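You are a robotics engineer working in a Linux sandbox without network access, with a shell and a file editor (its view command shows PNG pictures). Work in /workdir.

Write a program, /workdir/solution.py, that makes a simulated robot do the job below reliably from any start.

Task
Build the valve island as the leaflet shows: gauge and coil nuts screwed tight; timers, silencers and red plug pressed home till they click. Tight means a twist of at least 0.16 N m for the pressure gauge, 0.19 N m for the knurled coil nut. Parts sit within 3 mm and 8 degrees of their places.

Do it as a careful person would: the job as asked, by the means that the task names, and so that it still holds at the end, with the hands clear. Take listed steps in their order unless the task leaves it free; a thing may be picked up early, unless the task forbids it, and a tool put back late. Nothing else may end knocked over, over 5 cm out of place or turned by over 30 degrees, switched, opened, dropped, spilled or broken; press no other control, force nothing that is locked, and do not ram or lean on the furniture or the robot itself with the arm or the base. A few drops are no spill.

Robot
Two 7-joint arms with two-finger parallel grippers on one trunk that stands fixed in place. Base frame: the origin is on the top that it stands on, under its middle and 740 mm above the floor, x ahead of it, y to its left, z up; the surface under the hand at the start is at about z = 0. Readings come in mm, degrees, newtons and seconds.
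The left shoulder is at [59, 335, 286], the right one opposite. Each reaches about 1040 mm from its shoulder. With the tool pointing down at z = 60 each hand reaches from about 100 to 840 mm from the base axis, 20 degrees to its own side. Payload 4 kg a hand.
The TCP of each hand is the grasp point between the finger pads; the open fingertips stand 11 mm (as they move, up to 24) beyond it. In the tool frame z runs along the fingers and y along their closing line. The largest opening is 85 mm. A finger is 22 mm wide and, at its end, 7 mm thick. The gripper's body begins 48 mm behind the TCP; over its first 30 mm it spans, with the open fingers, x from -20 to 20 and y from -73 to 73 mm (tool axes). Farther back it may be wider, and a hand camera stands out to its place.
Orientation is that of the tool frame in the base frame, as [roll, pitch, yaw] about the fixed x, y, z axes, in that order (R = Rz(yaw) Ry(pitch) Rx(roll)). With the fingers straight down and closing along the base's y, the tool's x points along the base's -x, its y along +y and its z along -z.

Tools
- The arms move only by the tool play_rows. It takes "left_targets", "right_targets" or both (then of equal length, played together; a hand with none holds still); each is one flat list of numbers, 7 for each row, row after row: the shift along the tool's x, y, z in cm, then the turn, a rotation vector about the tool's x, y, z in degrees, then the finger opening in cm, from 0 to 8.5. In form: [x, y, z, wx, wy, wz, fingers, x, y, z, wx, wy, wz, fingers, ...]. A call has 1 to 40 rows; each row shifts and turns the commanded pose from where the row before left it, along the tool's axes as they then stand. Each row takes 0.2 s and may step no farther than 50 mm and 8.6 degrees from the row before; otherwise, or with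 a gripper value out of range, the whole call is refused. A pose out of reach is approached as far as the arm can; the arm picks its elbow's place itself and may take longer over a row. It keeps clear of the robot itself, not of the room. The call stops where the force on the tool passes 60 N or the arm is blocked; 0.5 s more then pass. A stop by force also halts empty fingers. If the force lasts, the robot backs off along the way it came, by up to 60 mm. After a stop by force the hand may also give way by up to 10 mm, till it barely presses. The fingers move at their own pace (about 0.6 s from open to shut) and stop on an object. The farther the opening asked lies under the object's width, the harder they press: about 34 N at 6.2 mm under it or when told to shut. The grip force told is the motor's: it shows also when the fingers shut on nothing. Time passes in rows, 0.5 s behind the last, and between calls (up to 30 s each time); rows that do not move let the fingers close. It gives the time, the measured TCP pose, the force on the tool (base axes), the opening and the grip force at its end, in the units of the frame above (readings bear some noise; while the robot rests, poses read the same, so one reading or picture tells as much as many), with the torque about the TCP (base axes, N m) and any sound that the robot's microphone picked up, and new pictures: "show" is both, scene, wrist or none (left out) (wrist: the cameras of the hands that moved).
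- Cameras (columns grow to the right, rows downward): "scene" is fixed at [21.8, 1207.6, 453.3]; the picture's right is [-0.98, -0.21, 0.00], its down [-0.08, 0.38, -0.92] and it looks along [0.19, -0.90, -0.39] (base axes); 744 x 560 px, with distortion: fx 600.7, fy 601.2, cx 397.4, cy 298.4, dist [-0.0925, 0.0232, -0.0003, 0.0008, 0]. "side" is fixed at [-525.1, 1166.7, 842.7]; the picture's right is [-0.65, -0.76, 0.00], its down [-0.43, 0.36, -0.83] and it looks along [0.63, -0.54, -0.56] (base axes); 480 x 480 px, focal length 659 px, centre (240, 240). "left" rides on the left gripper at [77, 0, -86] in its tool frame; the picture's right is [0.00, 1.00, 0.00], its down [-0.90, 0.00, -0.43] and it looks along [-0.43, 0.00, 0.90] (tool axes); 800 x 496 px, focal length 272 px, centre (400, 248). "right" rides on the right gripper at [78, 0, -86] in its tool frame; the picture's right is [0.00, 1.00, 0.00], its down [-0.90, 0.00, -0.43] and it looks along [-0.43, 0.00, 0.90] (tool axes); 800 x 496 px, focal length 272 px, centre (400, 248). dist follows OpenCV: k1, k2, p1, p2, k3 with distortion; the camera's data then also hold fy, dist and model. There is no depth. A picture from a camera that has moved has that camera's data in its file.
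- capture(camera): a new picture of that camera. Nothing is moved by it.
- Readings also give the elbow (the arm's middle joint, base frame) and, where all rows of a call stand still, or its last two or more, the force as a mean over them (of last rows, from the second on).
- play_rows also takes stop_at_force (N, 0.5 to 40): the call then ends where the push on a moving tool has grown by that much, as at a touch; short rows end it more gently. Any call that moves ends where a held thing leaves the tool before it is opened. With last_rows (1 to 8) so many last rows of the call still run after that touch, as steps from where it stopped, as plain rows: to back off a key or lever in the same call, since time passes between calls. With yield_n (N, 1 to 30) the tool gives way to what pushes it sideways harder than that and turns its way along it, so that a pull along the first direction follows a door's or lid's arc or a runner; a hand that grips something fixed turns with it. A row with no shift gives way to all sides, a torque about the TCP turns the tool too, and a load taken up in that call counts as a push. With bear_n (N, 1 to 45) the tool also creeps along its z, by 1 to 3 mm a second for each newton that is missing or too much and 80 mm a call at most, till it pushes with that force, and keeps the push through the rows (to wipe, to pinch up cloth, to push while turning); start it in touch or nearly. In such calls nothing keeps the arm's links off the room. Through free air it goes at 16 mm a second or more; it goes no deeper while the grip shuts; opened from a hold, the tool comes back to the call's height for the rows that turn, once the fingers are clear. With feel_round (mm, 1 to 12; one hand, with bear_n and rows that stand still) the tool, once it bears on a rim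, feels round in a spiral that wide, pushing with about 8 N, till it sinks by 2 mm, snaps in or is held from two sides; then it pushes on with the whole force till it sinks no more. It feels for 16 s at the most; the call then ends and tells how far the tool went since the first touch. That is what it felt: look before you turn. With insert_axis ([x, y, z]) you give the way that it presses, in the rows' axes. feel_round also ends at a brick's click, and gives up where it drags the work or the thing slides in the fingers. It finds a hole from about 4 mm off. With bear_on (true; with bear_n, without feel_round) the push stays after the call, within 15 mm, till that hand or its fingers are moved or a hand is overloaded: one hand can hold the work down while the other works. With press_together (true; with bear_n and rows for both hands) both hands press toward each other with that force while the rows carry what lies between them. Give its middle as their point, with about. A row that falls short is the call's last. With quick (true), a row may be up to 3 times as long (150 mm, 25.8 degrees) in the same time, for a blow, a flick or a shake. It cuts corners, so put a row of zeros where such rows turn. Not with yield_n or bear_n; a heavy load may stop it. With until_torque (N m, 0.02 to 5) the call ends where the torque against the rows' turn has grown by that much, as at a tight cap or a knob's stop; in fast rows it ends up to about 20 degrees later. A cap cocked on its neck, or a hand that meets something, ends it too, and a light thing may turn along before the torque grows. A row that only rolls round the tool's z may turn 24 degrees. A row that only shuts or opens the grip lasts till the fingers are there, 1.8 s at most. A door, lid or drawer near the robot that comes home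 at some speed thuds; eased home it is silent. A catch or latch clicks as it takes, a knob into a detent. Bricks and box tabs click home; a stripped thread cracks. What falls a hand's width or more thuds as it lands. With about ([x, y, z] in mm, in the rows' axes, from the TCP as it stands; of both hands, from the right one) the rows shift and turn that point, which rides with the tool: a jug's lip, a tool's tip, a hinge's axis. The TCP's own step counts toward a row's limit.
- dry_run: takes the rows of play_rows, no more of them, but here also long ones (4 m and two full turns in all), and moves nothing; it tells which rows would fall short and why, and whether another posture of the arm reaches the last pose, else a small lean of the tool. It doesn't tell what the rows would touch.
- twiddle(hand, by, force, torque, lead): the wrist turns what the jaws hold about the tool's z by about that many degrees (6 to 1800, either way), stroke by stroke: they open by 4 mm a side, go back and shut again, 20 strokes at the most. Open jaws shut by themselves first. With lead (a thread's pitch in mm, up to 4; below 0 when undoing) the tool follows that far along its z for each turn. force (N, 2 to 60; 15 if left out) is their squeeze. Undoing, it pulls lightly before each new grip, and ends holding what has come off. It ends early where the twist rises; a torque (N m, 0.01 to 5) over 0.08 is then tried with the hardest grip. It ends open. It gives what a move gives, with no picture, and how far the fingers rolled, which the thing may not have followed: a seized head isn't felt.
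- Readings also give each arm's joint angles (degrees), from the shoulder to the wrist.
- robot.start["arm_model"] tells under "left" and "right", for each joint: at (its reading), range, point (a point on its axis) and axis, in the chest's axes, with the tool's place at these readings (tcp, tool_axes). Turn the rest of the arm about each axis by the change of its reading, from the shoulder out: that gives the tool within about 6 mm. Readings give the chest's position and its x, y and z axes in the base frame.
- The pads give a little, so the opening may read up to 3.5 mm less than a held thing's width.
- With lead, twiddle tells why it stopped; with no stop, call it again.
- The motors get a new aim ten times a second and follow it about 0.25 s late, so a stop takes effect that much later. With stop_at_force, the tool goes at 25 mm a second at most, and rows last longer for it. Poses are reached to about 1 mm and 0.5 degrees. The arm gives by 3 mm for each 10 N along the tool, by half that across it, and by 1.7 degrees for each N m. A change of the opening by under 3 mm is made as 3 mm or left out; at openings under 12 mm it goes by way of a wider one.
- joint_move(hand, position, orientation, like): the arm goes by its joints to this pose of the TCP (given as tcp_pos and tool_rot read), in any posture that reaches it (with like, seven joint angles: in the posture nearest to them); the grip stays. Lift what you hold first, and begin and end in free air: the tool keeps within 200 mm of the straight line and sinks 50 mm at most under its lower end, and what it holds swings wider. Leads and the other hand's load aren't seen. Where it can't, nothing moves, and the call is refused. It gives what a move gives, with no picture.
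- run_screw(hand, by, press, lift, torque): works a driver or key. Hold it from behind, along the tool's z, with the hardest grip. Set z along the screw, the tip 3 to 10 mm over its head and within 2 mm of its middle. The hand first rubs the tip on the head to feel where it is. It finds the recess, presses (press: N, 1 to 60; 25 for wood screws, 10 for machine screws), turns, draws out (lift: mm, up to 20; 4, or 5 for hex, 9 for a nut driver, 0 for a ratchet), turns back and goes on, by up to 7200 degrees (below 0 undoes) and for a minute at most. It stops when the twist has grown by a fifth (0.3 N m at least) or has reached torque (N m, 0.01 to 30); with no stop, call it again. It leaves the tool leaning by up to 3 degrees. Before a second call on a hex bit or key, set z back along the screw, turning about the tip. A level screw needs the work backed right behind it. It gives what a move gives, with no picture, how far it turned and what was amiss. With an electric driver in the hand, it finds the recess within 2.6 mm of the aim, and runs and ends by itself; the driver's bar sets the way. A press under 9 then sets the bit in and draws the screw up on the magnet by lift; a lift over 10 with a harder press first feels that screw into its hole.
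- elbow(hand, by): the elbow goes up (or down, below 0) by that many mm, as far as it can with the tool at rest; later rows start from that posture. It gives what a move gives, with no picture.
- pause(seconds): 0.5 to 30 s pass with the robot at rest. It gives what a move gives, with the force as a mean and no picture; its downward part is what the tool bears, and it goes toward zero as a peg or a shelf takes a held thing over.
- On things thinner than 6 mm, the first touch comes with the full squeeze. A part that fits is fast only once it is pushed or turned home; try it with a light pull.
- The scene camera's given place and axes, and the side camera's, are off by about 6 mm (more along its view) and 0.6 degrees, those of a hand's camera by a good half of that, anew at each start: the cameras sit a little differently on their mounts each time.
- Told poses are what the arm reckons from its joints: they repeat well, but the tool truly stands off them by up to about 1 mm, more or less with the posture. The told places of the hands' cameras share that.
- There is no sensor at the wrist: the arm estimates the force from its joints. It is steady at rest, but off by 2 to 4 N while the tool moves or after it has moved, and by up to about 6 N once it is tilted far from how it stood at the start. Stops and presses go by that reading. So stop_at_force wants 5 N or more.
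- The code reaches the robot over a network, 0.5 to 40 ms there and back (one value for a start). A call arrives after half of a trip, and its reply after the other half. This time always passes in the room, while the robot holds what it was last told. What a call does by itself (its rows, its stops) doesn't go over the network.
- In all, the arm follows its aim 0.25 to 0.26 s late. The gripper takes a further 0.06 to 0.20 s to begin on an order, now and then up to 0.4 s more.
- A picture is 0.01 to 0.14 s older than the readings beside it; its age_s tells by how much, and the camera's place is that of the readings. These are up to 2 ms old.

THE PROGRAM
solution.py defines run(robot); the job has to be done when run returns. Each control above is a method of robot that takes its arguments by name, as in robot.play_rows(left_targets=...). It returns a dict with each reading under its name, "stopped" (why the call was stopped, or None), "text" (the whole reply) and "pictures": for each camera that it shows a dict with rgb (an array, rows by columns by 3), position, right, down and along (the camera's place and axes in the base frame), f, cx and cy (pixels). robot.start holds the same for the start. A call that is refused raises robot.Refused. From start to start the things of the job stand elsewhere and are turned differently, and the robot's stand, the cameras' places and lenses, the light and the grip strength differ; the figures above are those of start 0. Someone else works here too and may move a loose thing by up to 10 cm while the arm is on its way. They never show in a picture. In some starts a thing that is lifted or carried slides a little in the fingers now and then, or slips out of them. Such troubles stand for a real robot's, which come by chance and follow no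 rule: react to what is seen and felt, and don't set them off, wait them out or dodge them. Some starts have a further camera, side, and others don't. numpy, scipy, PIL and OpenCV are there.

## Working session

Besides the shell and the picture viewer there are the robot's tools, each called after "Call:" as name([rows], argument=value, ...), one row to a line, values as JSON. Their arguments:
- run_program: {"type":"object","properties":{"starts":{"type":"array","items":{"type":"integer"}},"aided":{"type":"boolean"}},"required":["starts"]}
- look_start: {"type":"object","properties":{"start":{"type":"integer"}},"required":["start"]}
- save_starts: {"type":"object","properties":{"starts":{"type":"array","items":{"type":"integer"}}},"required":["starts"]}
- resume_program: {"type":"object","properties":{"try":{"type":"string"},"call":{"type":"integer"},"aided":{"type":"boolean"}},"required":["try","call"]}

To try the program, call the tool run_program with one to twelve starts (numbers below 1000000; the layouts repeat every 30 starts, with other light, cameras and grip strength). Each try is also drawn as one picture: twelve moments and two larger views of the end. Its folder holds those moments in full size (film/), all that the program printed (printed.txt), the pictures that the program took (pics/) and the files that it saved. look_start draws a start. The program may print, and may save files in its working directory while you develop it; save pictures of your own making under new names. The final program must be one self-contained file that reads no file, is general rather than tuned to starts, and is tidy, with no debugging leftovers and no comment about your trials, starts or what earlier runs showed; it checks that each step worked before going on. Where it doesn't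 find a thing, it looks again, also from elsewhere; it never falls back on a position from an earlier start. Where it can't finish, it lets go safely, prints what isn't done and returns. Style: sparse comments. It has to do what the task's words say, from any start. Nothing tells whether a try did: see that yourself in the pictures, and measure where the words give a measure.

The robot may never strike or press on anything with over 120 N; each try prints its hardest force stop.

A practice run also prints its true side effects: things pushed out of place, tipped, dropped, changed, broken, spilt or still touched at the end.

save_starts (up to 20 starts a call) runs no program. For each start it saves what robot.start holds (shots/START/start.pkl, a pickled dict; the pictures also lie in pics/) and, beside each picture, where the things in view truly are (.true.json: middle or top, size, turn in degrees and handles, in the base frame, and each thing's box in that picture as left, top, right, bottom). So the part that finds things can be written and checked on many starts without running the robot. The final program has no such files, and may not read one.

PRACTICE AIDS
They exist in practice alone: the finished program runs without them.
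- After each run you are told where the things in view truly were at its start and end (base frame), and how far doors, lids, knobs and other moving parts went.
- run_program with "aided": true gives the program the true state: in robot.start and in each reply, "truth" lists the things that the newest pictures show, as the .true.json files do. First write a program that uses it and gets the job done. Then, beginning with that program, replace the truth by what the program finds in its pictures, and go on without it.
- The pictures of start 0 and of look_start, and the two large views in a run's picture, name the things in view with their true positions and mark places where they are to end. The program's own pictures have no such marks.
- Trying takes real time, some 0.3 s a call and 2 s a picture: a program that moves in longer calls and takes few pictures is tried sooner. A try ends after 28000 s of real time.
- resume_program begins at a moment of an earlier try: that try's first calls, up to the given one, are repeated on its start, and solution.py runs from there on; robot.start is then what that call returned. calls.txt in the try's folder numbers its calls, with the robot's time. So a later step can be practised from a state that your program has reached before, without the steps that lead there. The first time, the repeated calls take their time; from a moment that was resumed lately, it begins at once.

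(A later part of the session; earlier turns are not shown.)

View /workdir/runs/035_start50/film.png

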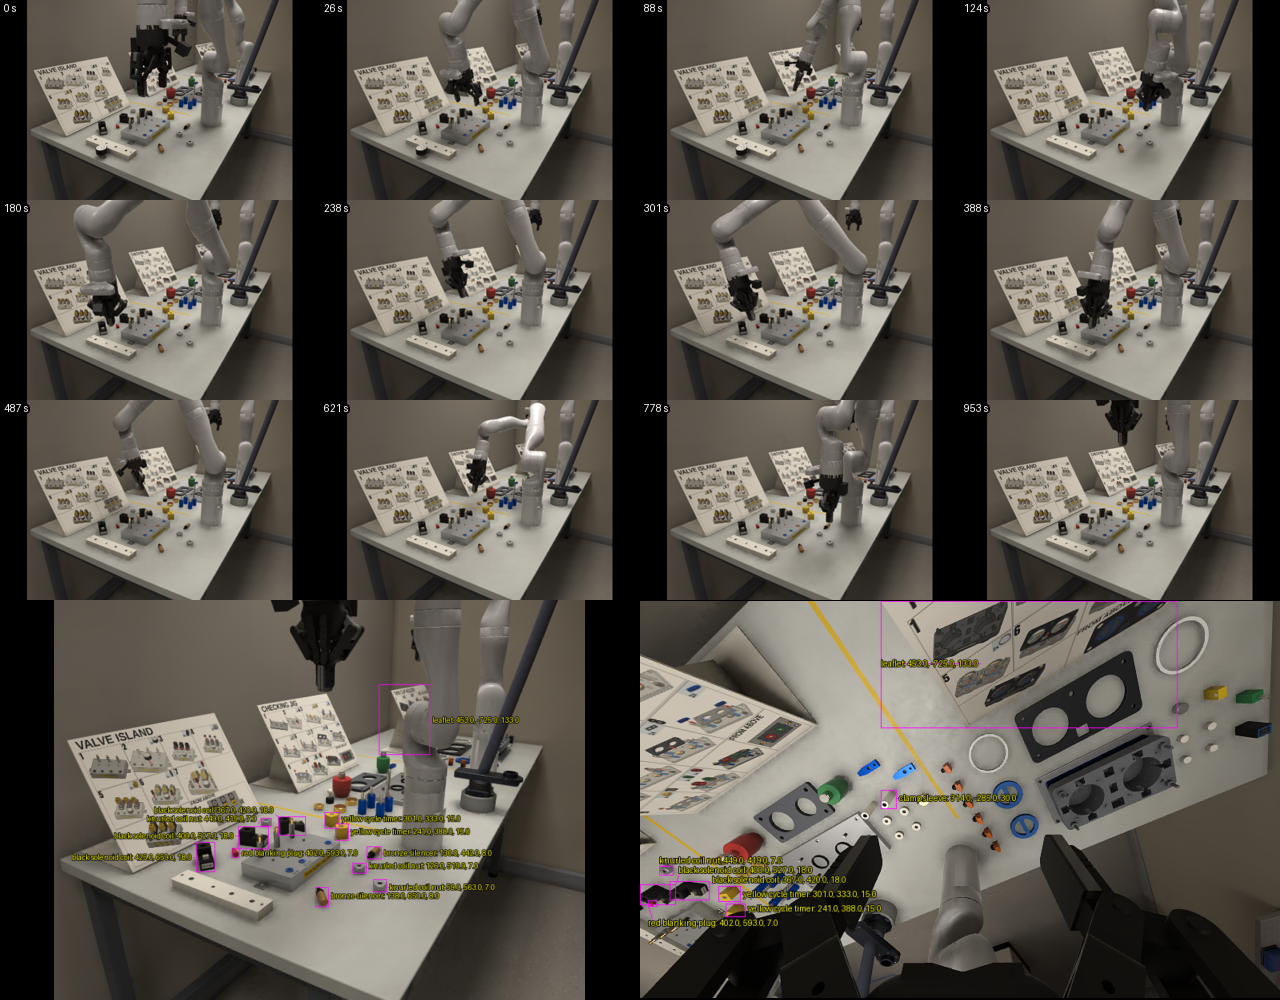

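```bash
cd /workdir && sed -n 290,330p runs/035_start50/log.txt | cut -c1-260; grep -n "heard" runs/035_start50/log.txt | cut -c1-250
```

```text
      judged pressure gauge <[289.1, 795.2, -0.7] z[0.0, -0.01, 1.0] x[-1.0, 0.01, 0.0]> 0.62 0.96
      judged pressure gauge <[285.7, 784.0, 20.0] z[0.73, 0.68, -0.0] x[0.0, 0.0, 1.0]> 0.09 0.63
      judged pressure gauge <[294.9, 787.0, 20.1] z[-0.47, 0.88, -0.0] x[-0.0, 0.0, 1.0]> 0.06 0.60
      judged pressure gauge <[294.5, 785.8, 20.0] z[0.22, 0.98, -0.0] x[0.0, 0.0, 1.0]> 0.06 0.59
      judged pressure gauge <[289.1, 796.0, 36.4] z[-0.0, -0.0, -1.0] x[-1.0, 0.0, 0.0]> 0.22 0.46
      judged pressure gauge <[312.1, 785.9, 3.7] z[-0.73, 0.18, 0.66] x[0.64, -0.16, 0.75]> 0.13 0.66
      judged pressure gauge <[311.3, 810.0, 3.8] z[-0.66, -0.37, 0.66] x[0.58, 0.32, 0.75]> 0.11 0.58
      judged pressure gauge <[274.4, 813.4, 3.8] z[0.52, -0.54, 0.66] x[-0.46, 0.47, 0.75]> 0.11 0.57
  rests 0:0.62 0:0.62 1:0.05 2:0.06 3:0.07
confirm pressure gauge [-2.7,-0.77,-0.78] 179.68 0.62
   . 30 t99 l n1 [289.4,798.7,79.9] e [0.3,0.5,-2.7] 0.4 F [1.6,1.2,-0.4] Tz 0.12 w 50.60 q [-58,52,19,72,-20,73,-10]
   . 31 t101 l n6 [289.0,798.2,54.0] e [-0.1,0.0,-0.6] 0.5 F [0.5,0.5,-1.5] Tz 0.16 w 50.60 q [-58,54,18,73,-20,70,-9]
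   . 32 t102 l n2 [289.0,798.2,45.8] e [-0.1,0.0,0.2] 0.5 F [0.1,0.5,-1.7] Tz 0.11 w 50.60 q [-58,55,18,73,-21,69,-9]
   . 33 t103 l n2 [289.4,798.3,40.9] e [0.3,0.1,0.3] 0.4 F [-0.4,0.4,-0.6] Tz 0.16 w 50.60 q [-58,55,18,73,-21,69,-9]
   . 34 t104 l n1 [289.3,798.3,40.9] e [0.2,0.1,0.3] 0.4 F [-0.4,0.4,-0.5] Tz 0.18 w 40.00 q [-58,55,18,73,-21,69,-9]
put True <[217.0, 545.0, 26.5] z[0.0, -0.0, 1.0] x[1.0, -0.01, -0.0]> cost 6.22 <[217.1, 548.6, 67.3] z[-0.0, -0.26, -0.97] x[0.01, 0.97, -0.26]> [62.0,29.0,126.0,-11.0,39.0,-18.0]
   . 35 t106 l n11 [271.8,701.7,113.6] e [54.7,153.1,27.1] 0.5 F [-0.4,1.4,-0.8] Tz 0.03 w 0.00 q [-53,39,19,93,-19,65,-10] heard: thud STOP the held thing left the tool; the co
trouble 
!! Trying again: the pressure gauge slipped out of the fingers.
   . 36 t107 l n2 [271.5,701.5,169.0] e [-0.3,-0.2,0.4] 0.1 F [-1.5,0.7,-1.2] Tz 0.05 w 0.00 q [-52,34,20,90,-17,73,-12]
== checkpoint 36 fitted 0 cpu 49
   . 37 t110 l n4 [198.9,769.6,145.0] e [-0.8,0.8,-0.3] 0.1 F [-0.2,1.4,-1.1] Tz 0.04 w 0.00 q [-63,39,27,87,-26,72,-22]
view 15 <[198.9, 769.6, 145.0] z[0.13, -0.22, -0.97] x[-0.48, 0.84, -0.26]> [0.13,0.04,-0.02] [-0.08,0.9,-0.17]
   . 39 t111 l n4 [265.1,701.9,145.5] e [0.5,-1.2,0.3] 0.3 F [-1.1,-1.5,-1.7] Tz -0.06 w 0.00 q [-50,31,32,104,-35,60,-50]
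view 16 <[265.1, 701.9, 145.5] z[0.22, -0.13, -0.97] x[-0.84, 0.48, -0.26]> [0.04,0.06,0.01] [0.07,0.46,0.17]
   . 41 t114 l n12 [251.3,679.0,142.0] e [-0.1,0.4,0.3] 0.4 F [-0.1,0.1,-1.1] Tz -0.13 w 0.00 q [-49,24,16,110,-9,46,11]
view 17 <[251.3, 679.0, 142.0] z[0.0, 0.0, -1.0] x[0.5, 0.86, 0.0]> [0.13,-0.09,0.06] [0.37,1.31,-0.07]
     places ('black', 36, 19.5, 14) [0.19,0.19,0.19,0.17,0.16,0.16,0.15]
     places ('black', 22, 12, 36) [0.46,0.45,0.43,0.41,0.38,0.34,0.33,0.33]
      judged pressure gauge <[302.5, 500.1, 52.0] z[0.27, 0.96, -0.0] x[0.0, 0.0, 1.0]> 0.03 0.68
      judged pressure gauge <[297.7, 509.7, 35.7] z[0.47, 0.58, 0.66] x[-0.42, -0.51, 0.75]> 0.05 0.59
      judged pressure gauge <[333.1, 518.6, 35.8] z[-0.04, 0.75, 0.66] x[0.04, -0.66, 0.75]> 0.06 0.75
      judged pressure gauge <[314.3, 499.6, 52.0] z[-0.15, 0.99, -0.0] x[0.0, 0.0, 1.0]> 0.07 0.69
      judged pressure gauge <[315.7, 494.9, 60.9] z[-0.03, 0.98, -0.17] x[-0.03, 0.17, 0.98]> 0.12 0.74
      judged pressure gauge <[315.0, 498.8, 47.3] z[-0.17, 0.97, 0.19] x[0.03, -0.18, 0.98]> 0.06 0.71
     found pressure gauge [315.19,512.85,57.77] <[315.7, 494.9, 60.9] z[-0.03, 0.98, -0.17] x[-0.03, 0.17, 0.98]> 0.08 2
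      judged pressure gauge <[386.5, 449.7, 19.9] z[-0.03, 1.0, 0.0] x[-0.0, -0.0, 1.0]> 0.09 0.70
      judged pressure gauge <[393.0, 479.5, 19.9] z[-0.49, -0.87, -0.0] x[0.0, -0.0, 1.0]> 0.09 0.61
      judged pressure gauge <[417.5, 474.1, 3.7] z[-0.53, 0.53, 0.66] x[0.47, -0.46, 0.75]> 0.05 0.74
      judged pressure gauge <[401.6, 468.4, 19.9] z[-0.95, -0.31, 0.0] x[0.0, 0.0, 1.0]> 0.15 0.57
      judged pressure gauge <[395.7, 463.8, 38.6] z[-0.85, -0.25, -0.46] x[-0.43, -0.14, 0.89]> 0.09 0.77
306:   . 35 t106 l n11 [271.8,701.7,113.6] e [54.7,153.1,27.1] 0.5 F [-0.4,1.4,-0.8] Tz 0.03 w 0.00 q [-53,39,19,93,-19,65,-10] heard: thud STOP the held thing left the tool; the co
```

```bash
cd /workdir && cat src/10_geom.py src/20_body.py
```

```text
"""Builds the valve island: gauge, coils, coil nuts, timers, silencers and plug, in the leaflet's order.

Everything is found with the hand cameras by fitting simple models to the pictures. Lengths are in mm,
angles in degrees, and poses are 4 x 4 matrices.
"""
from collections import namedtuple
from contextlib import suppress
from functools import cached_property, lru_cache, partial
from itertools import product

import cv2
import numpy as np
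from scipy import ndimage
from scipy.spatial.transform import Rotation

X, Y, Z = np.eye(3)
DOWN = np.diag([-1.0, 1.0, -1.0])


class Setback(Exception):
    """A step didn't work out, but another go at it may."""


# ---------------------------------------------------------------- geometry

def rot(axis, degrees):
    vectors = np.multiply.outer(degrees, axis)
    return Rotation.from_rotvec(vectors.reshape(-1, 3), degrees=True).as_matrix().reshape(vectors.shape + (3,))


def rotvec(R):
    return Rotation.from_matrix(R).as_rotvec(degrees=True)


def length(v):
    return np.linalg.norm(v, axis=-1)


def unit(v):
    return v / np.maximum(length(v), 1e-9)[..., None]


def ramp(value, zero, one):
    return np.clip((value - zero) / (one - zero), 0, 1)


def frame(R=None, p=(0, 0, 0)):
    R = np.eye(3) if R is None else np.asarray(R, float)
    p = np.asarray(p, float)
    T = np.zeros(np.broadcast_shapes(R.shape[:-2], p.shape[:-1]) + (4, 4))
    T[..., :3, :3], T[..., :3, 3], T[..., 3, 3] = R, p, 1
    return T


def inv(T):
    Rt = np.swapaxes(T[..., :3, :3], -1, -2)
    return frame(Rt, -np.einsum("...ij,...j->...i", Rt, T[..., :3, 3]))


def apply(T, points):
    return np.asarray(points, float) @ T[:3, :3].T + T[:3, 3]


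def shifted(T, d):
    return frame(T[..., :3, :3], T[..., :3, 3] + d)


def turned(T, axis, degrees, about):
    R = rot(axis, degrees)
    return frame(R, about - R @ about) @ T


def apart(A, B):
    """Distance and angle between poses."""
    cosine = (np.sum(A[..., :3, :3] * B[..., :3, :3], (-1, -2)) - 1) / 2
    return length(A[..., :3, 3] - B[..., :3, 3]), np.degrees(np.arccos(np.clip(cosine, -1, 1)))


def lean(tools):
    """How far the fingers are from pointing straight down."""
    return np.degrees(np.arccos(np.clip(-tools[..., 2, 2], -1, 1)))


def line(A, B, step=45.0):
    """Poses from A (left out) to B along a straight line."""
    w = rotvec(A[:3, :3].T @ B[:3, :3])
    d = B[:3, 3] - A[:3, 3]
    n = int(max(1, np.ceil(length(d) / step), np.ceil(length(w) / 8)))
    s = np.arange(1, n + 1) / n
    return list(frame(A[:3, :3] @ rot(w, s), A[:3, 3] + np.outer(s, d)))


def grid(*axes):
    return np.array(list(product(*axes)), float)


# ---------------------------------------------------------------- shapes

SIDES = np.column_stack([np.cos(np.arange(24) * np.pi / 12), np.sin(np.arange(24) * np.pi / 12)])
FACES = np.vstack([np.column_stack([SIDES, np.zeros(24)]), Z, -Z])
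CONTRAST = {"black": (-1, -1, -1), "white": (1, 1, 1), "metal": (0, 0, 0), "yellow": (1, 1, -2),
            "bronze": (1, 0, -1), "red": (2, -1, -1), "blue": (-1, 0, 1), "green": (-2, 0, 1)}
COLOURS = list(CONTRAST)
PLAIN = [COLOURS.index(colour) for colour in ("white", "metal", "blue", "green")]


def block(x0, x1, y0, y1, z0, z1, colour=None, corner=0.0):
    return ((x0 + x1) / 2, (y0 + y1) / 2, abs(x1 - x0) / 2, abs(y1 - y0) / 2, corner, z0, z1), colour


def rod(radius, z0, z1, colour=None, x=0.0, y=0.0):
    return (x, y, radius, radius, radius, z0, z1), colour


def lifted(points, z):
    return np.column_stack([points, np.broadcast_to(z, len(points))])


def outline(solid, spacing, corners=True):
    """Points, outward normals and lengths round a solid's cross-section."""
    x, y, a, b, r = solid[:5]
    points, normals, lengths = [], [], []
    for k, (sx, sy) in enumerate([(1, 1), (-1, 1), (-1, -1), (1, -1)]):
        centre = np.array([x + sx * (a - r), y + sy * (b - r)])
        if r > 0 and (corners or r > 0.9 * min(a, b)):
            n = max(2, round(r * np.pi / 2 / spacing))
            t = (k + (np.arange(n) + 0.5) / n) * np.pi / 2
            normals.append(np.column_stack([np.cos(t), np.sin(t)]))
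            points.append(centre + r * normals[-1])
            lengths.append(np.full(n, r * np.pi / 2 / n))
        side = 2 * ((b if k % 2 else a) - r)
        if side > 0.1:
            n = max(1, round(side / spacing))
            out, way = SIDES[(6 * k + 6) % 24], SIDES[(6 * k + 12) % 24]
            points.append(centre + r * out + np.outer((np.arange(n) + 0.5) / n * side, way))
            normals.append(np.tile(out, (n, 1)))
            lengths.append(np.full(n, side / n))
    return np.vstack(points), np.vstack(normals), np.concatenate(lengths)


class Body:
    """Upright prisms with rounded corners; one of no thickness is a mark on a face."""

    def __init__(self, *pieces):
        self.solids = np.array([piece[0] for piece in pieces], float)
        self.colours = [piece[1] for piece in pieces]
        self.thick = self.solids[:, 6] > self.solids[:, 5]
        s = self.bulk = self.solids[self.thick]
        rims = s[:, None, :2] + np.sign(SIDES + 1e-6) * (s[:, None, 2:4] - s[:, None, 4:5]) + s[:, None, 4:5] * SIDES
        self.corners = np.array([np.vstack([lifted(rim, z0), lifted(rim, z1)]) for rim, (z0, z1) in zip(rims, s[:, 5:])])
        self.planes = (self.corners @ FACES.T).max(1)
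        self.centres = np.column_stack([s[:, :2], s[:, 5:].mean(1)])
        self.radii = length(self.corners - self.centres[:, None]).max(1)
        self.middle = (self.corners.min((0, 1)) + self.corners.max((0, 1))) / 2
        self.radius = length(self.corners - self.middle).max()

    def extent(self, direction):
        return (self.corners @ direction).max()

    def distance(self, points):
        """How far points lie outside; below 0 inside."""
        along = points @ FACES.T
        return np.min([(along - planes).max(-1) for planes in self.planes], 0)

    def hides(self, points, eye, grow=-0.4):
        way, centres = points - eye, self.centres - eye
        far = length(way)[:, None]
        along = way @ centres.T / far
        closest = np.clip(along, 0, far)
        i, j = np.nonzero(length(centres) ** 2 - closest * (2 * along - closest) < (self.radii + 2 * abs(grow)) ** 2)
        rate = way[i] @ FACES.T + 1e-9
        t = (self.planes[j] + grow - FACES @ eye) / rate
        hidden = np.zeros(len(points), bool)
        hidden[i[np.where(rate < 0, t, 0).max(-1) < np.where(rate > 0, t, 1).min(-1).clip(max=1)]] = True
        return hidden

    @cached_property
    def spacing(self):
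        return max(1.5, self.radius / 40)

    @cached_property
    def rims(self):
        rims = []
        for solid, colour, thick in zip(self.solids, self.colours, self.thick):
            p, n, _ = outline(solid, self.spacing, corners=False)
            for z, up in (((solid[5], -1), (solid[6], 1)) if thick else ((solid[6], 0),)) if colour else ():
                rims.append(np.hstack([lifted(p, z), lifted(n[:, ::-1] * [-1, 1], 0), -lifted(n, up),
                                       np.tile(CONTRAST[colour], (len(p), 1))]))
        return np.vstack(rims)

    def edges(self, eye):
        """The edges that show from eye: points, tangents, ways inward and colour contrasts."""
        rims = self.rims.copy()
        facing = (rims[:, :3] - eye) * rims[:, 6:9]
        rims[(facing[:, 0] + facing[:, 1] > 0) & (facing[:, 2] > 0), 9:] = 0
        found = [rims]
        for (x, y, a, b, r, z0, z1), colour in zip(self.solids, self.colours):
            n = int((z1 - z0) / self.spacing)
            for side in (-1, 1) if n and colour else ():
                p = np.array([x, y])
                for _ in range(2):
                    out = side * unit((eye[:2] - p)[::-1] * [-1, 1])
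                    p = [x, y] + np.sign(out) * [a - r, b - r] + r * out
                rows = np.tile([*p, 0, *Z, *-out, 0, *CONTRAST[colour]], (n, 1))
                rows[:, 2] = z0 + (np.arange(n) + 0.5) / n * (z1 - z0)
                found.append(rows)
        found = np.vstack(found)
        return np.split(found[~self.hides(found[:, :3], eye)], 4, axis=1)

    @lru_cache(maxsize=64)
    def skin(self, spacing):
        """Points on the surface with their normals, areas and colour numbers."""
        rows = []
        for solid, colour in zip(self.solids[self.thick], np.array(self.colours, object)[self.thick]):
            x, y, a, b, r, z0, z1 = solid
            p, n, lengths = outline(solid, spacing)
            nx, ny, nz = (max(2, round(v / spacing)) for v in (2 * a, 2 * b, z1 - z0))
            own = [np.column_stack([lifted(p, z0 + (k + 0.5) / nz * (z1 - z0)), lifted(n, 0), lengths * (z1 - z0) / nz])
                   for k in range(nz)]
            face = ((grid(range(nx), range(ny)) + 0.5) / [nx, ny] * 2 - 1) * [a, b]
            face = face[length(np.maximum(abs(face) - [a - r, b - r], 0)) <= r] + [x, y]
            area = (4 * a * b - (4 - np.pi) * r * r) / len(face)
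            own += [np.hstack([lifted(face, z), np.tile([0, 0, s, area], (len(face), 1))]) for z, s in ((z0, -1), (z1, 1))]
            rows.append(lifted(np.vstack(own), COLOURS.index(colour or "metal")))
        rows = np.vstack(rows)
        for (x, y, a, b, r, z0, z1), colour in zip(self.solids, self.colours):
            if z0 == z1 and min(a, b) > spacing / 2:
                inside = length(np.maximum(abs(rows[:, :2] - [x, y]) - [a - r, b - r], 0)) <= r
                rows[inside & (abs(rows[:, 2] - z0) < 0.01), 7] = COLOURS.index(colour)
        rows = rows[self.distance(rows[:, :3] + 0.2 * rows[:, 3:6]) > 0]
        return rows[:, :3], rows[:, 3:6], rows[:, 6], rows[:, 7].astype(int)

    @cached_property
    def cloud(self):
        """Points all over the body, closer together on its small pieces."""
        points = []
        for solid, corners, radius in zip(self.bulk, self.corners, self.radii):
            spacing = np.clip(radius / 3, 5, 22)
            rim = np.vstack([outline(solid, spacing)[0], corners[1:24:6, :2]])
            points += [lifted(rim, z) for z in np.linspace(*solid[5:], 2 + int((solid[6] - solid[5]) / spacing))]
        points = np.vstack(points)
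        return points[self.distance(points) > -0.5]


def fingertip(opening):
    """How far the fingertips stand beyond the TCP."""
    return np.sqrt(57.5 ** 2 - (opening / 2 - 5.7) ** 2) - 32.2


def fingers(opening, t):
    h, pieces = opening / 2 + 0.4, [block(-24, 24, -38, 38, -100, -56)]
    for s in (-1, 1):
        pieces += [block(-11, 11, s * h, s * (h + 6.5), t - 37.5, t),
                   block(-8, 8, s * (h + 6), s * (h + 12), t - 40, t - 7),
                   block(-14, 14, s * (h + 1), s * (h + 15), t - 52, t - 35),
                   block(-14, 14, s * (h + 10), s * (h + 32), t - 62, t - 44),
                   block(-19.5, 19.5, s * (h / 2 + 5), s * (h + 14), t - 66, t - 42),
                   block(-19.5, 19.5, s * 7, s * (h / 2 + 48), -95, t - 62)]
    return pieces


@lru_cache(maxsize=None)
def gripper(opening):
    """What the hand's camera sees of the hand."""
    return Body(*fingers(opening, fingertip(opening)))


@lru_cache(maxsize=None)
def hand(opening, width):
    """The room that hand, camera and wrist take while the fingers go from an opening to a width."""
    return Body(*fingers(opening, fingertip(width)), rod(39, -150, -94), rod(48, -360, -135), block(-58, -35, -22, 22, -118, -78),
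                block(0, 76, -48, 48, -175, -135), block(35, 70, -9, 9, -126, -96), block(62, 102, -17, 17, -117, -77))


class Thing:
    def __init__(self, body, pose, kind=None):
        self.body, self.pose, self.kind = body, pose, kind

    @property
    def middle(self):
        return apply(self.pose, self.body.middle)

    @property
    def foot(self):
        """The point under its middle on what it rests on."""
        return self.middle * [1, 1, 0] + apply(self.pose, self.body.corners)[..., 2].min() * Z

    def hides(self, points, eye, grow=-0.4):
        back = inv(self.pose)
        return self.body.hides(apply(back, points), apply(back, eye), grow)
```

```bash
cd /workdir && cat src/40_vision.py
```

```text
# ---------------------------------------------------------------- seeing

def told_pose(picture):
    U, _, V = np.linalg.svd(np.column_stack([picture[axis] for axis in ("right", "down", "along")]))
    return frame(U @ V, picture["position"])


class Camera:
    """A hand's camera: its place on the tool, its lens, and the colour the bench has in it."""

    def __init__(self, picture, tool):
        self.mount = self.told = inv(tool) @ told_pose(picture)
        self.f, self.centre = picture["f"], np.array([picture["cx"], picture["cy"]]) - 0.5
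        self.size = np.array(picture["rgb"].shape[1::-1])
        self.white, self.calibrated = None, False


class View:
    def __init__(self, camera, tool, opening, rgb=None):
        self.camera, self.tool, self.opening = camera, tool, opening
        self.hand = Thing(gripper(round(opening)), tool)
        self.image = None if rgb is None else cv2.GaussianBlur(rgb.astype(np.float32), (0, 0), 0.7)

    @property
    def pose(self):
        return self.tool @ self.camera.mount

    @property
    def eye(self):
        return self.pose[:3, 3]

    def project(self, points):
        pose = self.pose
        q = (points - pose[:3, 3]) @ pose[:3, :3]
        return self.camera.centre + self.camera.f * q[..., :2] / np.maximum(q[..., 2:], 1)

    def pixels(self, points):
        uv = np.clip(self.project(points) + 0.5, 0, self.camera.size - 1).astype(int)
        return uv[..., 1], uv[..., 0]

    def on_level(self, uv, z):
        rays = lifted((uv - self.camera.centre) / self.camera.f, 1) @ self.pose[:3, :3].T
        return self.eye + rays * ((z - self.eye[2]) / np.minimum(rays[:, 2:], -1e-3))

    def in_the_way(self, things, point, radius):
        """Those things that may hide some of a ball."""
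        return [thing for thing in things if thing.hides(point[None], self.eye, radius)[0]]

    def sees(self, points, things):
        uv = self.project(points)
        seen = (uv > 5).all(1) & (uv < self.camera.size - 6).all(1)
        for thing, grow in [(self.hand, 1.2)] + [(thing, -0.4) for thing in things]:
            seen[seen] = ~thing.hides(points[seen], self.eye, grow)
        return seen

    @cached_property
    def likeness(self):
        """How well each pixel suits each colour, from 0 to 1."""
        r, g, b = np.moveaxis(self.image / self.camera.white.astype(np.float32), -1, 0)
        reddish, yellowish = (r - g) / (r + g + 0.12), (g - b) / (g + b + 0.12)
        grey = ramp(np.maximum(abs(reddish), abs(yellowish)), 0.2, 0.1)
        window = np.ones((int(45 * self.camera.f / self.eye[2]) | 1,) * 2, np.uint8)
        dark = np.maximum(ramp(g, 0.5, 0.3), ramp(g / (cv2.morphologyEx(g, cv2.MORPH_CLOSE, window) + 0.01), 0.75, 0.5))
        warm = ramp(reddish, 0.42, 0.28)
        layers = {"black": dark * grey, "red": ramp(reddish, 0.14, 0.3), "yellow": ramp(yellowish, 0.16, 0.32) * warm,
                  "bronze": ramp(reddish, 0.03, 0.07) * ramp(yellowish, 0.04, 0.1) * ramp(yellowish, 0.55, 0.42) * warm}
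        plain = 0.6 * grey * ramp(g, 0.2, 0.4)
        return np.stack([layers.get(colour, plain) for colour in COLOURS]).astype(np.float16)

    def edge(self, uv, normals, reach, contrast):
        """How far along each normal the picture has an edge of the right sense, and how clear it is."""
        steps = np.arange(-reach - 1.5, reach + 1.51, 0.5)
        across = np.array([-1, 0, 1])[:, None] * (normals[:, ::-1] * [-1, 1])[:, None, None]
        at = (uv[:, None, None] + steps[:, None, None] * normals[:, None, None] + across).astype(np.float32)
        profile = cv2.remap(self.image, at.reshape(len(uv), -1, 2), None, cv2.INTER_CUBIC).reshape(len(uv), -1, 3, 3).mean(2)
        change = (profile[:, 2:] - profile[:, :-2]) * 100 / self.camera.white
        size = length(change)
        before, peak, after = size[:, :-2], size[:, 1:-1], size[:, 2:]
        good = (peak >= before) & (peak > after) & (peak > 3) & (np.sum(change[:, 1:-1] * contrast[:, None], -1) >= 0)
        merit = good * np.sqrt(peak) * np.exp(-(steps[2:-2] / reach) ** 2)
        best = np.arange(len(uv)), merit.argmax(1)
        a, b, c = before[best], peak[best], after[best]
        return steps[2:-2][best[1]] + 0.25 * (a - c) / np.minimum(a - 2 * b + c, -1e-6), good[best] * b / (b + 6)

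    def misfits(self, body, pose, things, reach):
        """For each edge point that shows: its place, the pixels it moves by per mm, its misfit, weight and clearness."""
        points, tangents, inward, contrast = body.edges(apply(inv(pose), self.eye))
        points = apply(pose, points)
        seen = self.sees(points, things)
        if not seen.any():
            return np.zeros((0, 9))
        points, tangents, inward = points[seen], tangents[seen] @ pose[:3, :3].T, inward[seen] @ pose[:3, :3].T
        uv = self.project(points)
        normals = unit(self.project(points + 0.1 * tangents) - uv)[:, ::-1] * [-1, 1]
        normals[np.sum((self.project(points + 0.1 * inward) - uv) * normals, 1) < 0] *= -1
        misfit, clearness = self.edge(uv, normals, reach, contrast[seen])
        q = (points - self.eye) @ self.pose[:3, :3]
        slope = lifted(normals, -np.sum(normals * q[:, :2], 1) / q[:, 2]) * self.camera.f / q[:, 2:]
        weight = length(np.cross(tangents, unit(points - self.eye))) * np.minimum(1, body.spacing * self.camera.f / q[:, 2] / 3)
        return np.column_stack([points, slope @ self.pose[:3, :3].T, misfit, weight, clearness])


def jacobian(rows, about):
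    """How the misfits change with a shift along and a turn about the axes of a frame."""
    slope, axes = rows[:, 3:6], about[:3, :3]
    return np.hstack([slope @ axes, np.radians(np.cross(rows[:, :3] - about[:3, 3], slope)) @ axes])


def robust_step(J, rows, so_far, slack, reach):
    step, stiffness = np.zeros(len(slack)), 1 / np.square(slack)
    for scale in np.array([2, 1.5, 1, 1, 1, 1]) * max(0.4, reach / 4):
        weight = 4 * rows[:, 7] * rows[:, 8] / (1 + ((rows[:, 6] - J @ step) / scale) ** 2) ** 2
        step = np.linalg.solve(J.T @ (J * weight[:, None]) + np.diag(stiffness), J.T @ (weight * rows[:, 6]) - stiffness * so_far)
    return step


def nudge(step):
    return frame(rot(step[3:], 1.0), step[:3])


def fit(body, pose, views, things, slack, axes=np.eye(3), reaches=(4, 3, 2, 2), doubt=8):
    """The pose at which a body's edges suit the pictures best, and the share found of them and of some doubt."""
    middle = apply(pose, body.middle)
    hiders = [view.in_the_way(things, middle, body.radius + 10) for view in views]
    so_far = np.zeros(6)
    for reach in reaches:
        rows = np.vstack([view.misfits(body, pose, near, reach) for view, near in zip(views, hiders)])
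        about = frame(axes, apply(pose, body.middle))
        J = jacobian(rows, about)
        step = robust_step(J, rows, so_far, slack, reach)
        pose, so_far = about @ nudge(step) @ inv(about) @ pose, so_far + step
    found = rows[:, 8] * np.exp(-((rows[:, 6] - J @ step) / 0.9) ** 2)
    return pose, found @ rows[:, 7] / (rows[:, 7].sum() + doubt)


def calibrate(camera, views, base, things, slack, guess):
    """The camera's place on the hand and the manifold's pose by pictures of that, and the share of its edges found."""
    slack, so_far = np.array([3, 3, 6, 0.4, 0.4, 0.4, *slack]), np.pad(guess, (0, 9))
    camera.mount = camera.told @ frame(p=guess)
    for reach in (12, 10, 8, 6, 4, 3, 2, 2):
        rows = [view.misfits(MANIFOLD, base, things, reach) for view in views]
        J = [np.hstack([-jacobian(seen, view.pose), jacobian(seen, base)]) for seen, view in zip(rows, views)]
        step = robust_step(np.vstack(J), np.vstack(rows), so_far, slack, reach)
        camera.mount, base, so_far = camera.mount @ nudge(step[:6]), base @ nudge(step[6:]), so_far + step
    return camera.mount, base, fit(MANIFOLD, base, views, things, np.full(6, 0.01), reaches=(2,))[1]


def find_manifold(view):
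    """The manifold's pose by its three blue rings, or None."""
    bright = view.image[view.image[..., 1] >= np.percentile(view.image[..., 1], 75)]
    if view.camera.white is None:
        view.camera.white = np.median(bright, 0)
    blue = np.log((view.image[..., 2] + 20) / (view.image[..., 0] + 20))
    size = 5 * view.camera.f / (view.eye[2] - TOP)
    blue = ndimage.gaussian_filter(blue, size) - ndimage.gaussian_filter(blue, 3 * size)
    peaks = np.argwhere((blue == ndimage.maximum_filter(blue, 9)) & (blue > 0.04))
    peaks = peaks[np.argsort(-blue[tuple(peaks.T)])[:40]]
    points, found = view.on_level(peaks[:, ::-1], RINGS[0, 2]), []
    for a, b in product(points, points):
        if abs(length(b - a) / length(RINGS[1] - RINGS[0]) - 1) > 0.08:
            continue
        R = rot(Z, np.degrees(np.arctan2(a[0] - b[0], b[1] - a[1])))
        base = frame(R, (a + b) / 2 - R @ RINGS[:2].mean(0))
        if length(points - apply(base, RINGS[2])).min() < 7:
            found.append(fit(MANIFOLD, base, [view], [], (8, 8, 8, 0.5, 0.5, 3), reaches=(6, 5, 4, 3, 2, 2)))
    base, share = max(found, key=lambda f: f[1], default=(None, 0))
    note("manifold", len(found), share)
    if share > 0.25:
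        R = rot(Z, np.degrees(np.arctan2(base[1, 0], base[0, 0])))
        return frame(R, base[:3, 3] * [1, 1, 0])


def colour_evidence(body, pose, shifts, views, hiders):
    """For each shift of a pose: how many pixels speak for the body less those against, and the share that suits it."""
    points, normals, areas, colours = body.skin(body.radius / 7)
    suiting, covered, attainable = np.zeros(len(shifts)), 0, 1e-6
    for view, things in zip(views, hiders):
        eye = apply(inv(pose), view.eye)
        weight = areas * np.sum(normals * unit(eye - points), 1) * (view.camera.f / length(eye - points)) ** 2
        seen = weight > 0
        seen[seen] = ~body.hides(points[seen], eye) & view.sees(apply(pose, points[seen]), things)
        likeness = view.likeness[(colours[seen], *view.pixels(apply(pose, points[seen]) + shifts[:, None]))]
        suiting += likeness.astype(float) @ weight[seen]
        covered += weight[seen].sum()
        attainable += weight[seen] @ np.where(np.isin(colours[seen], PLAIN), 0.6, 1)
    return 2 * suiting - covered, suiting / attainable


def best_pose(kind, poses, shifts, views, things, slack, tries=4, **options):
    """Tries poses and shifts by colour, fits the best by their edges, and gives the winner with its score."""
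    body = kind.body
    middle = apply(poses[0], body.middle)
    hiders = [view.in_the_way(things, middle, body.radius + 25) for view in views]
    evidence = np.array([colour_evidence(body, pose, shifts, views, hiders)[0] for pose in poses])
    poses = shifted(poses, shifts[evidence.argmax(1)])
    tried, found = [], []
    for pose in poses[np.argsort(-evidence.max(1))]:
        if len(tried) < tries and all(apart(other @ kind.twins, pose)[1].min() > 20 for other in tried):
            tried.append(pose)
            found.append(judged(kind, pose, views, things, slack, **options))
    return max(found, key=lambda f: f[1])


def judged(kind, pose, views, things, slack, loose=True, **options):
    """A part's pose fitted by its edges, and a score from 0 to 1 that counts its colours, and whether a loose part has room there."""
    pose, share = fit(kind.body, pose, views, things, slack, **options)
    for thing in things:
        if loose and thing.body in (MANIFOLD, RACK):
            share *= 1 - 0.7 * ramp(thing.body.distance(apply(inv(thing.pose) @ pose, kind.body.cloud)).min(), -3, -6)
    suiting = colour_evidence(kind.body, pose, np.zeros((1, 3)), views, [things] * len(views))[1][0]
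    note("   judged", kind.name, pose, share, suiting, quiet=True)
    return pose, share * ramp(suiting, 0.3, 0.9)


def settled(body, pose):
    """A pose with the small error in its height taken out, if it rests on the bench, the rack or the manifold."""
    gaps = [0, RACK.extent(Z), TOP] - apply(pose, body.corners)[..., 2].min()
    gap = gaps[abs(gaps).argmin()]
    return shifted(pose, gap * Z * (abs(gap) < 3))


def likely_places(patch, views, cells, visible):
    """Points of a grid on the bench over which a patch of colour shows, the best first."""
    colour, height, inner, outer = patch
    ring = lifted(SIDES[::2], 0)
    heat, weight = 0, 0.3
    for view, seen in zip(views, visible):
        layer = view.likeness[COLOURS.index(colour)]
        within, around = (layer[view.pixels(cells[seen][:, None] + height * Z + r * ring)].mean(1) for r in (inner, outer))
        own = np.zeros(seen.shape)
        own[seen] = within - around
        heat, weight = heat + own, weight + seen
    heat = ndimage.gaussian_filter(heat / weight, min(inner, abs(outer - inner)) / 6)
    peaks = (heat == ndimage.maximum_filter(heat, 1 + 2 * round(max(inner, outer) / 6))) & (heat > 0.15)
    note("  places", patch, np.sort(heat[peaks])[::-1][:8], quiet=True)
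    return cells[peaks][np.argsort(-heat[peaks])]


def find_parts(kind, count, views, things, cells, visible, least):
    """The best finds for so many parts of a kind, with their scores."""
    found = []
    for place in np.vstack([likely_places(patch, views, cells, visible)[:count + 3] for patch in kind.patches]):
        if any(length((part.middle - place)[:2]) < 0.7 * kind.body.radius for part, score in found if score > SURE):
            continue
        around = place + 12 * Z + lifted(SIDES[::4] * kind.body.radius / 2, 0)
        sharpness = np.array([view.sees(around, things).mean() / length(view.eye - place) for view in views])
        near = [views[i] for i in np.argsort(-sharpness)[:4] if sharpness[i] > 0]
        shifts = grid(*[np.linspace(-0.45, 0.45, 11) * kind.body.radius] * 2, [0])
        poses = shifted(kind.lies(kind.rests, 15), place)
        pose, score = best_pose(kind, poses, shifts, near, things, (4, 4, 0.3, 0.5, 0.5, 8))
        if score < SURE and len(near) > 1:
            pose, score = max((pose, score), leaning(kind, pose, near, things), key=lambda f: f[1])
        note("  found", kind.name, apply(pose, kind.body.middle), pose, score, len(near), quiet=True)
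        found.append((Thing(kind.body, settled(kind.body, pose), kind), score))
    kept = []
    for part, score in sorted(found, key=lambda f: -f[1]):
        if score > least and all(length(part.middle - other.middle) > 0.8 * kind.body.radius for other, _ in kept):
            kept.append((part, score))
    return kept[:count]


def refit(part, view, things):
    """A better pose for a part that is known roughly, and its score. Of poses that look alike, the likelier one is believed."""
    kind, slack, shifts = part.kind, (3, 3, 0.3, 0.5, 0.5, 8), grid(*[np.arange(-8, 9, 2)] * 2, [0])
    found = [judged(kind, part.pose, [view], things, (2, 2, 0.3, 0.5, 0.5, 4))]
    pivots = part.middle, apply(part.pose, kind.body.centres[kind.body.radii.argmax()])
    for pose in part.pose @ frame(rot(Z, [0, 90] if len(kind.twins) == 2 else [0])):
        poses = np.concatenate([turned(pose, Z, np.arange(0, 360, 90), pivot) for pivot in pivots])
        found.append(best_pose(kind, poses, shifts, [view], things, slack))
    for number in set(range(len(kind.rests))) - {kind.resting(part.pose)}:
        pose, score = best_pose(kind, shifted(kind.lies(kind.rests[[number]], 15), part.foot), shifts, [view], things, slack, tries=3)
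        found.append((pose, 0.9 * score))
    note("  rests", *[f"{kind.resting(f[0])}:{f[1]:.2f}" for f in found])
    odds = [(1 if kind.resting(pose) else 1.15) * (1 if apart(pose @ kind.twins, part.pose)[1].min() > 20 else 1.1) for pose, _ in found]
    return found[np.argmax([score * odd for (_, score), odd in zip(found, odds)])]


def leaning(kind, pose, views, things):
    """Another fit, for a part that may lean on something."""
    middle, axis = apply(pose, kind.body.middle), pose[:3, 1]
    poses = turned(pose, axis, np.arange(-25, 26, 12.5), middle)
    pose, score = best_pose(kind, poses, grid([-3, 0, 3], [-3, 0, 3], [0, 3, 6, 9]), views, things, (3, 3, 3, 6, 6, 6), tries=2)
    return pose, 0.9 * score


SURE, FAIR, FAINT = 0.5, 0.3, 0.2
```

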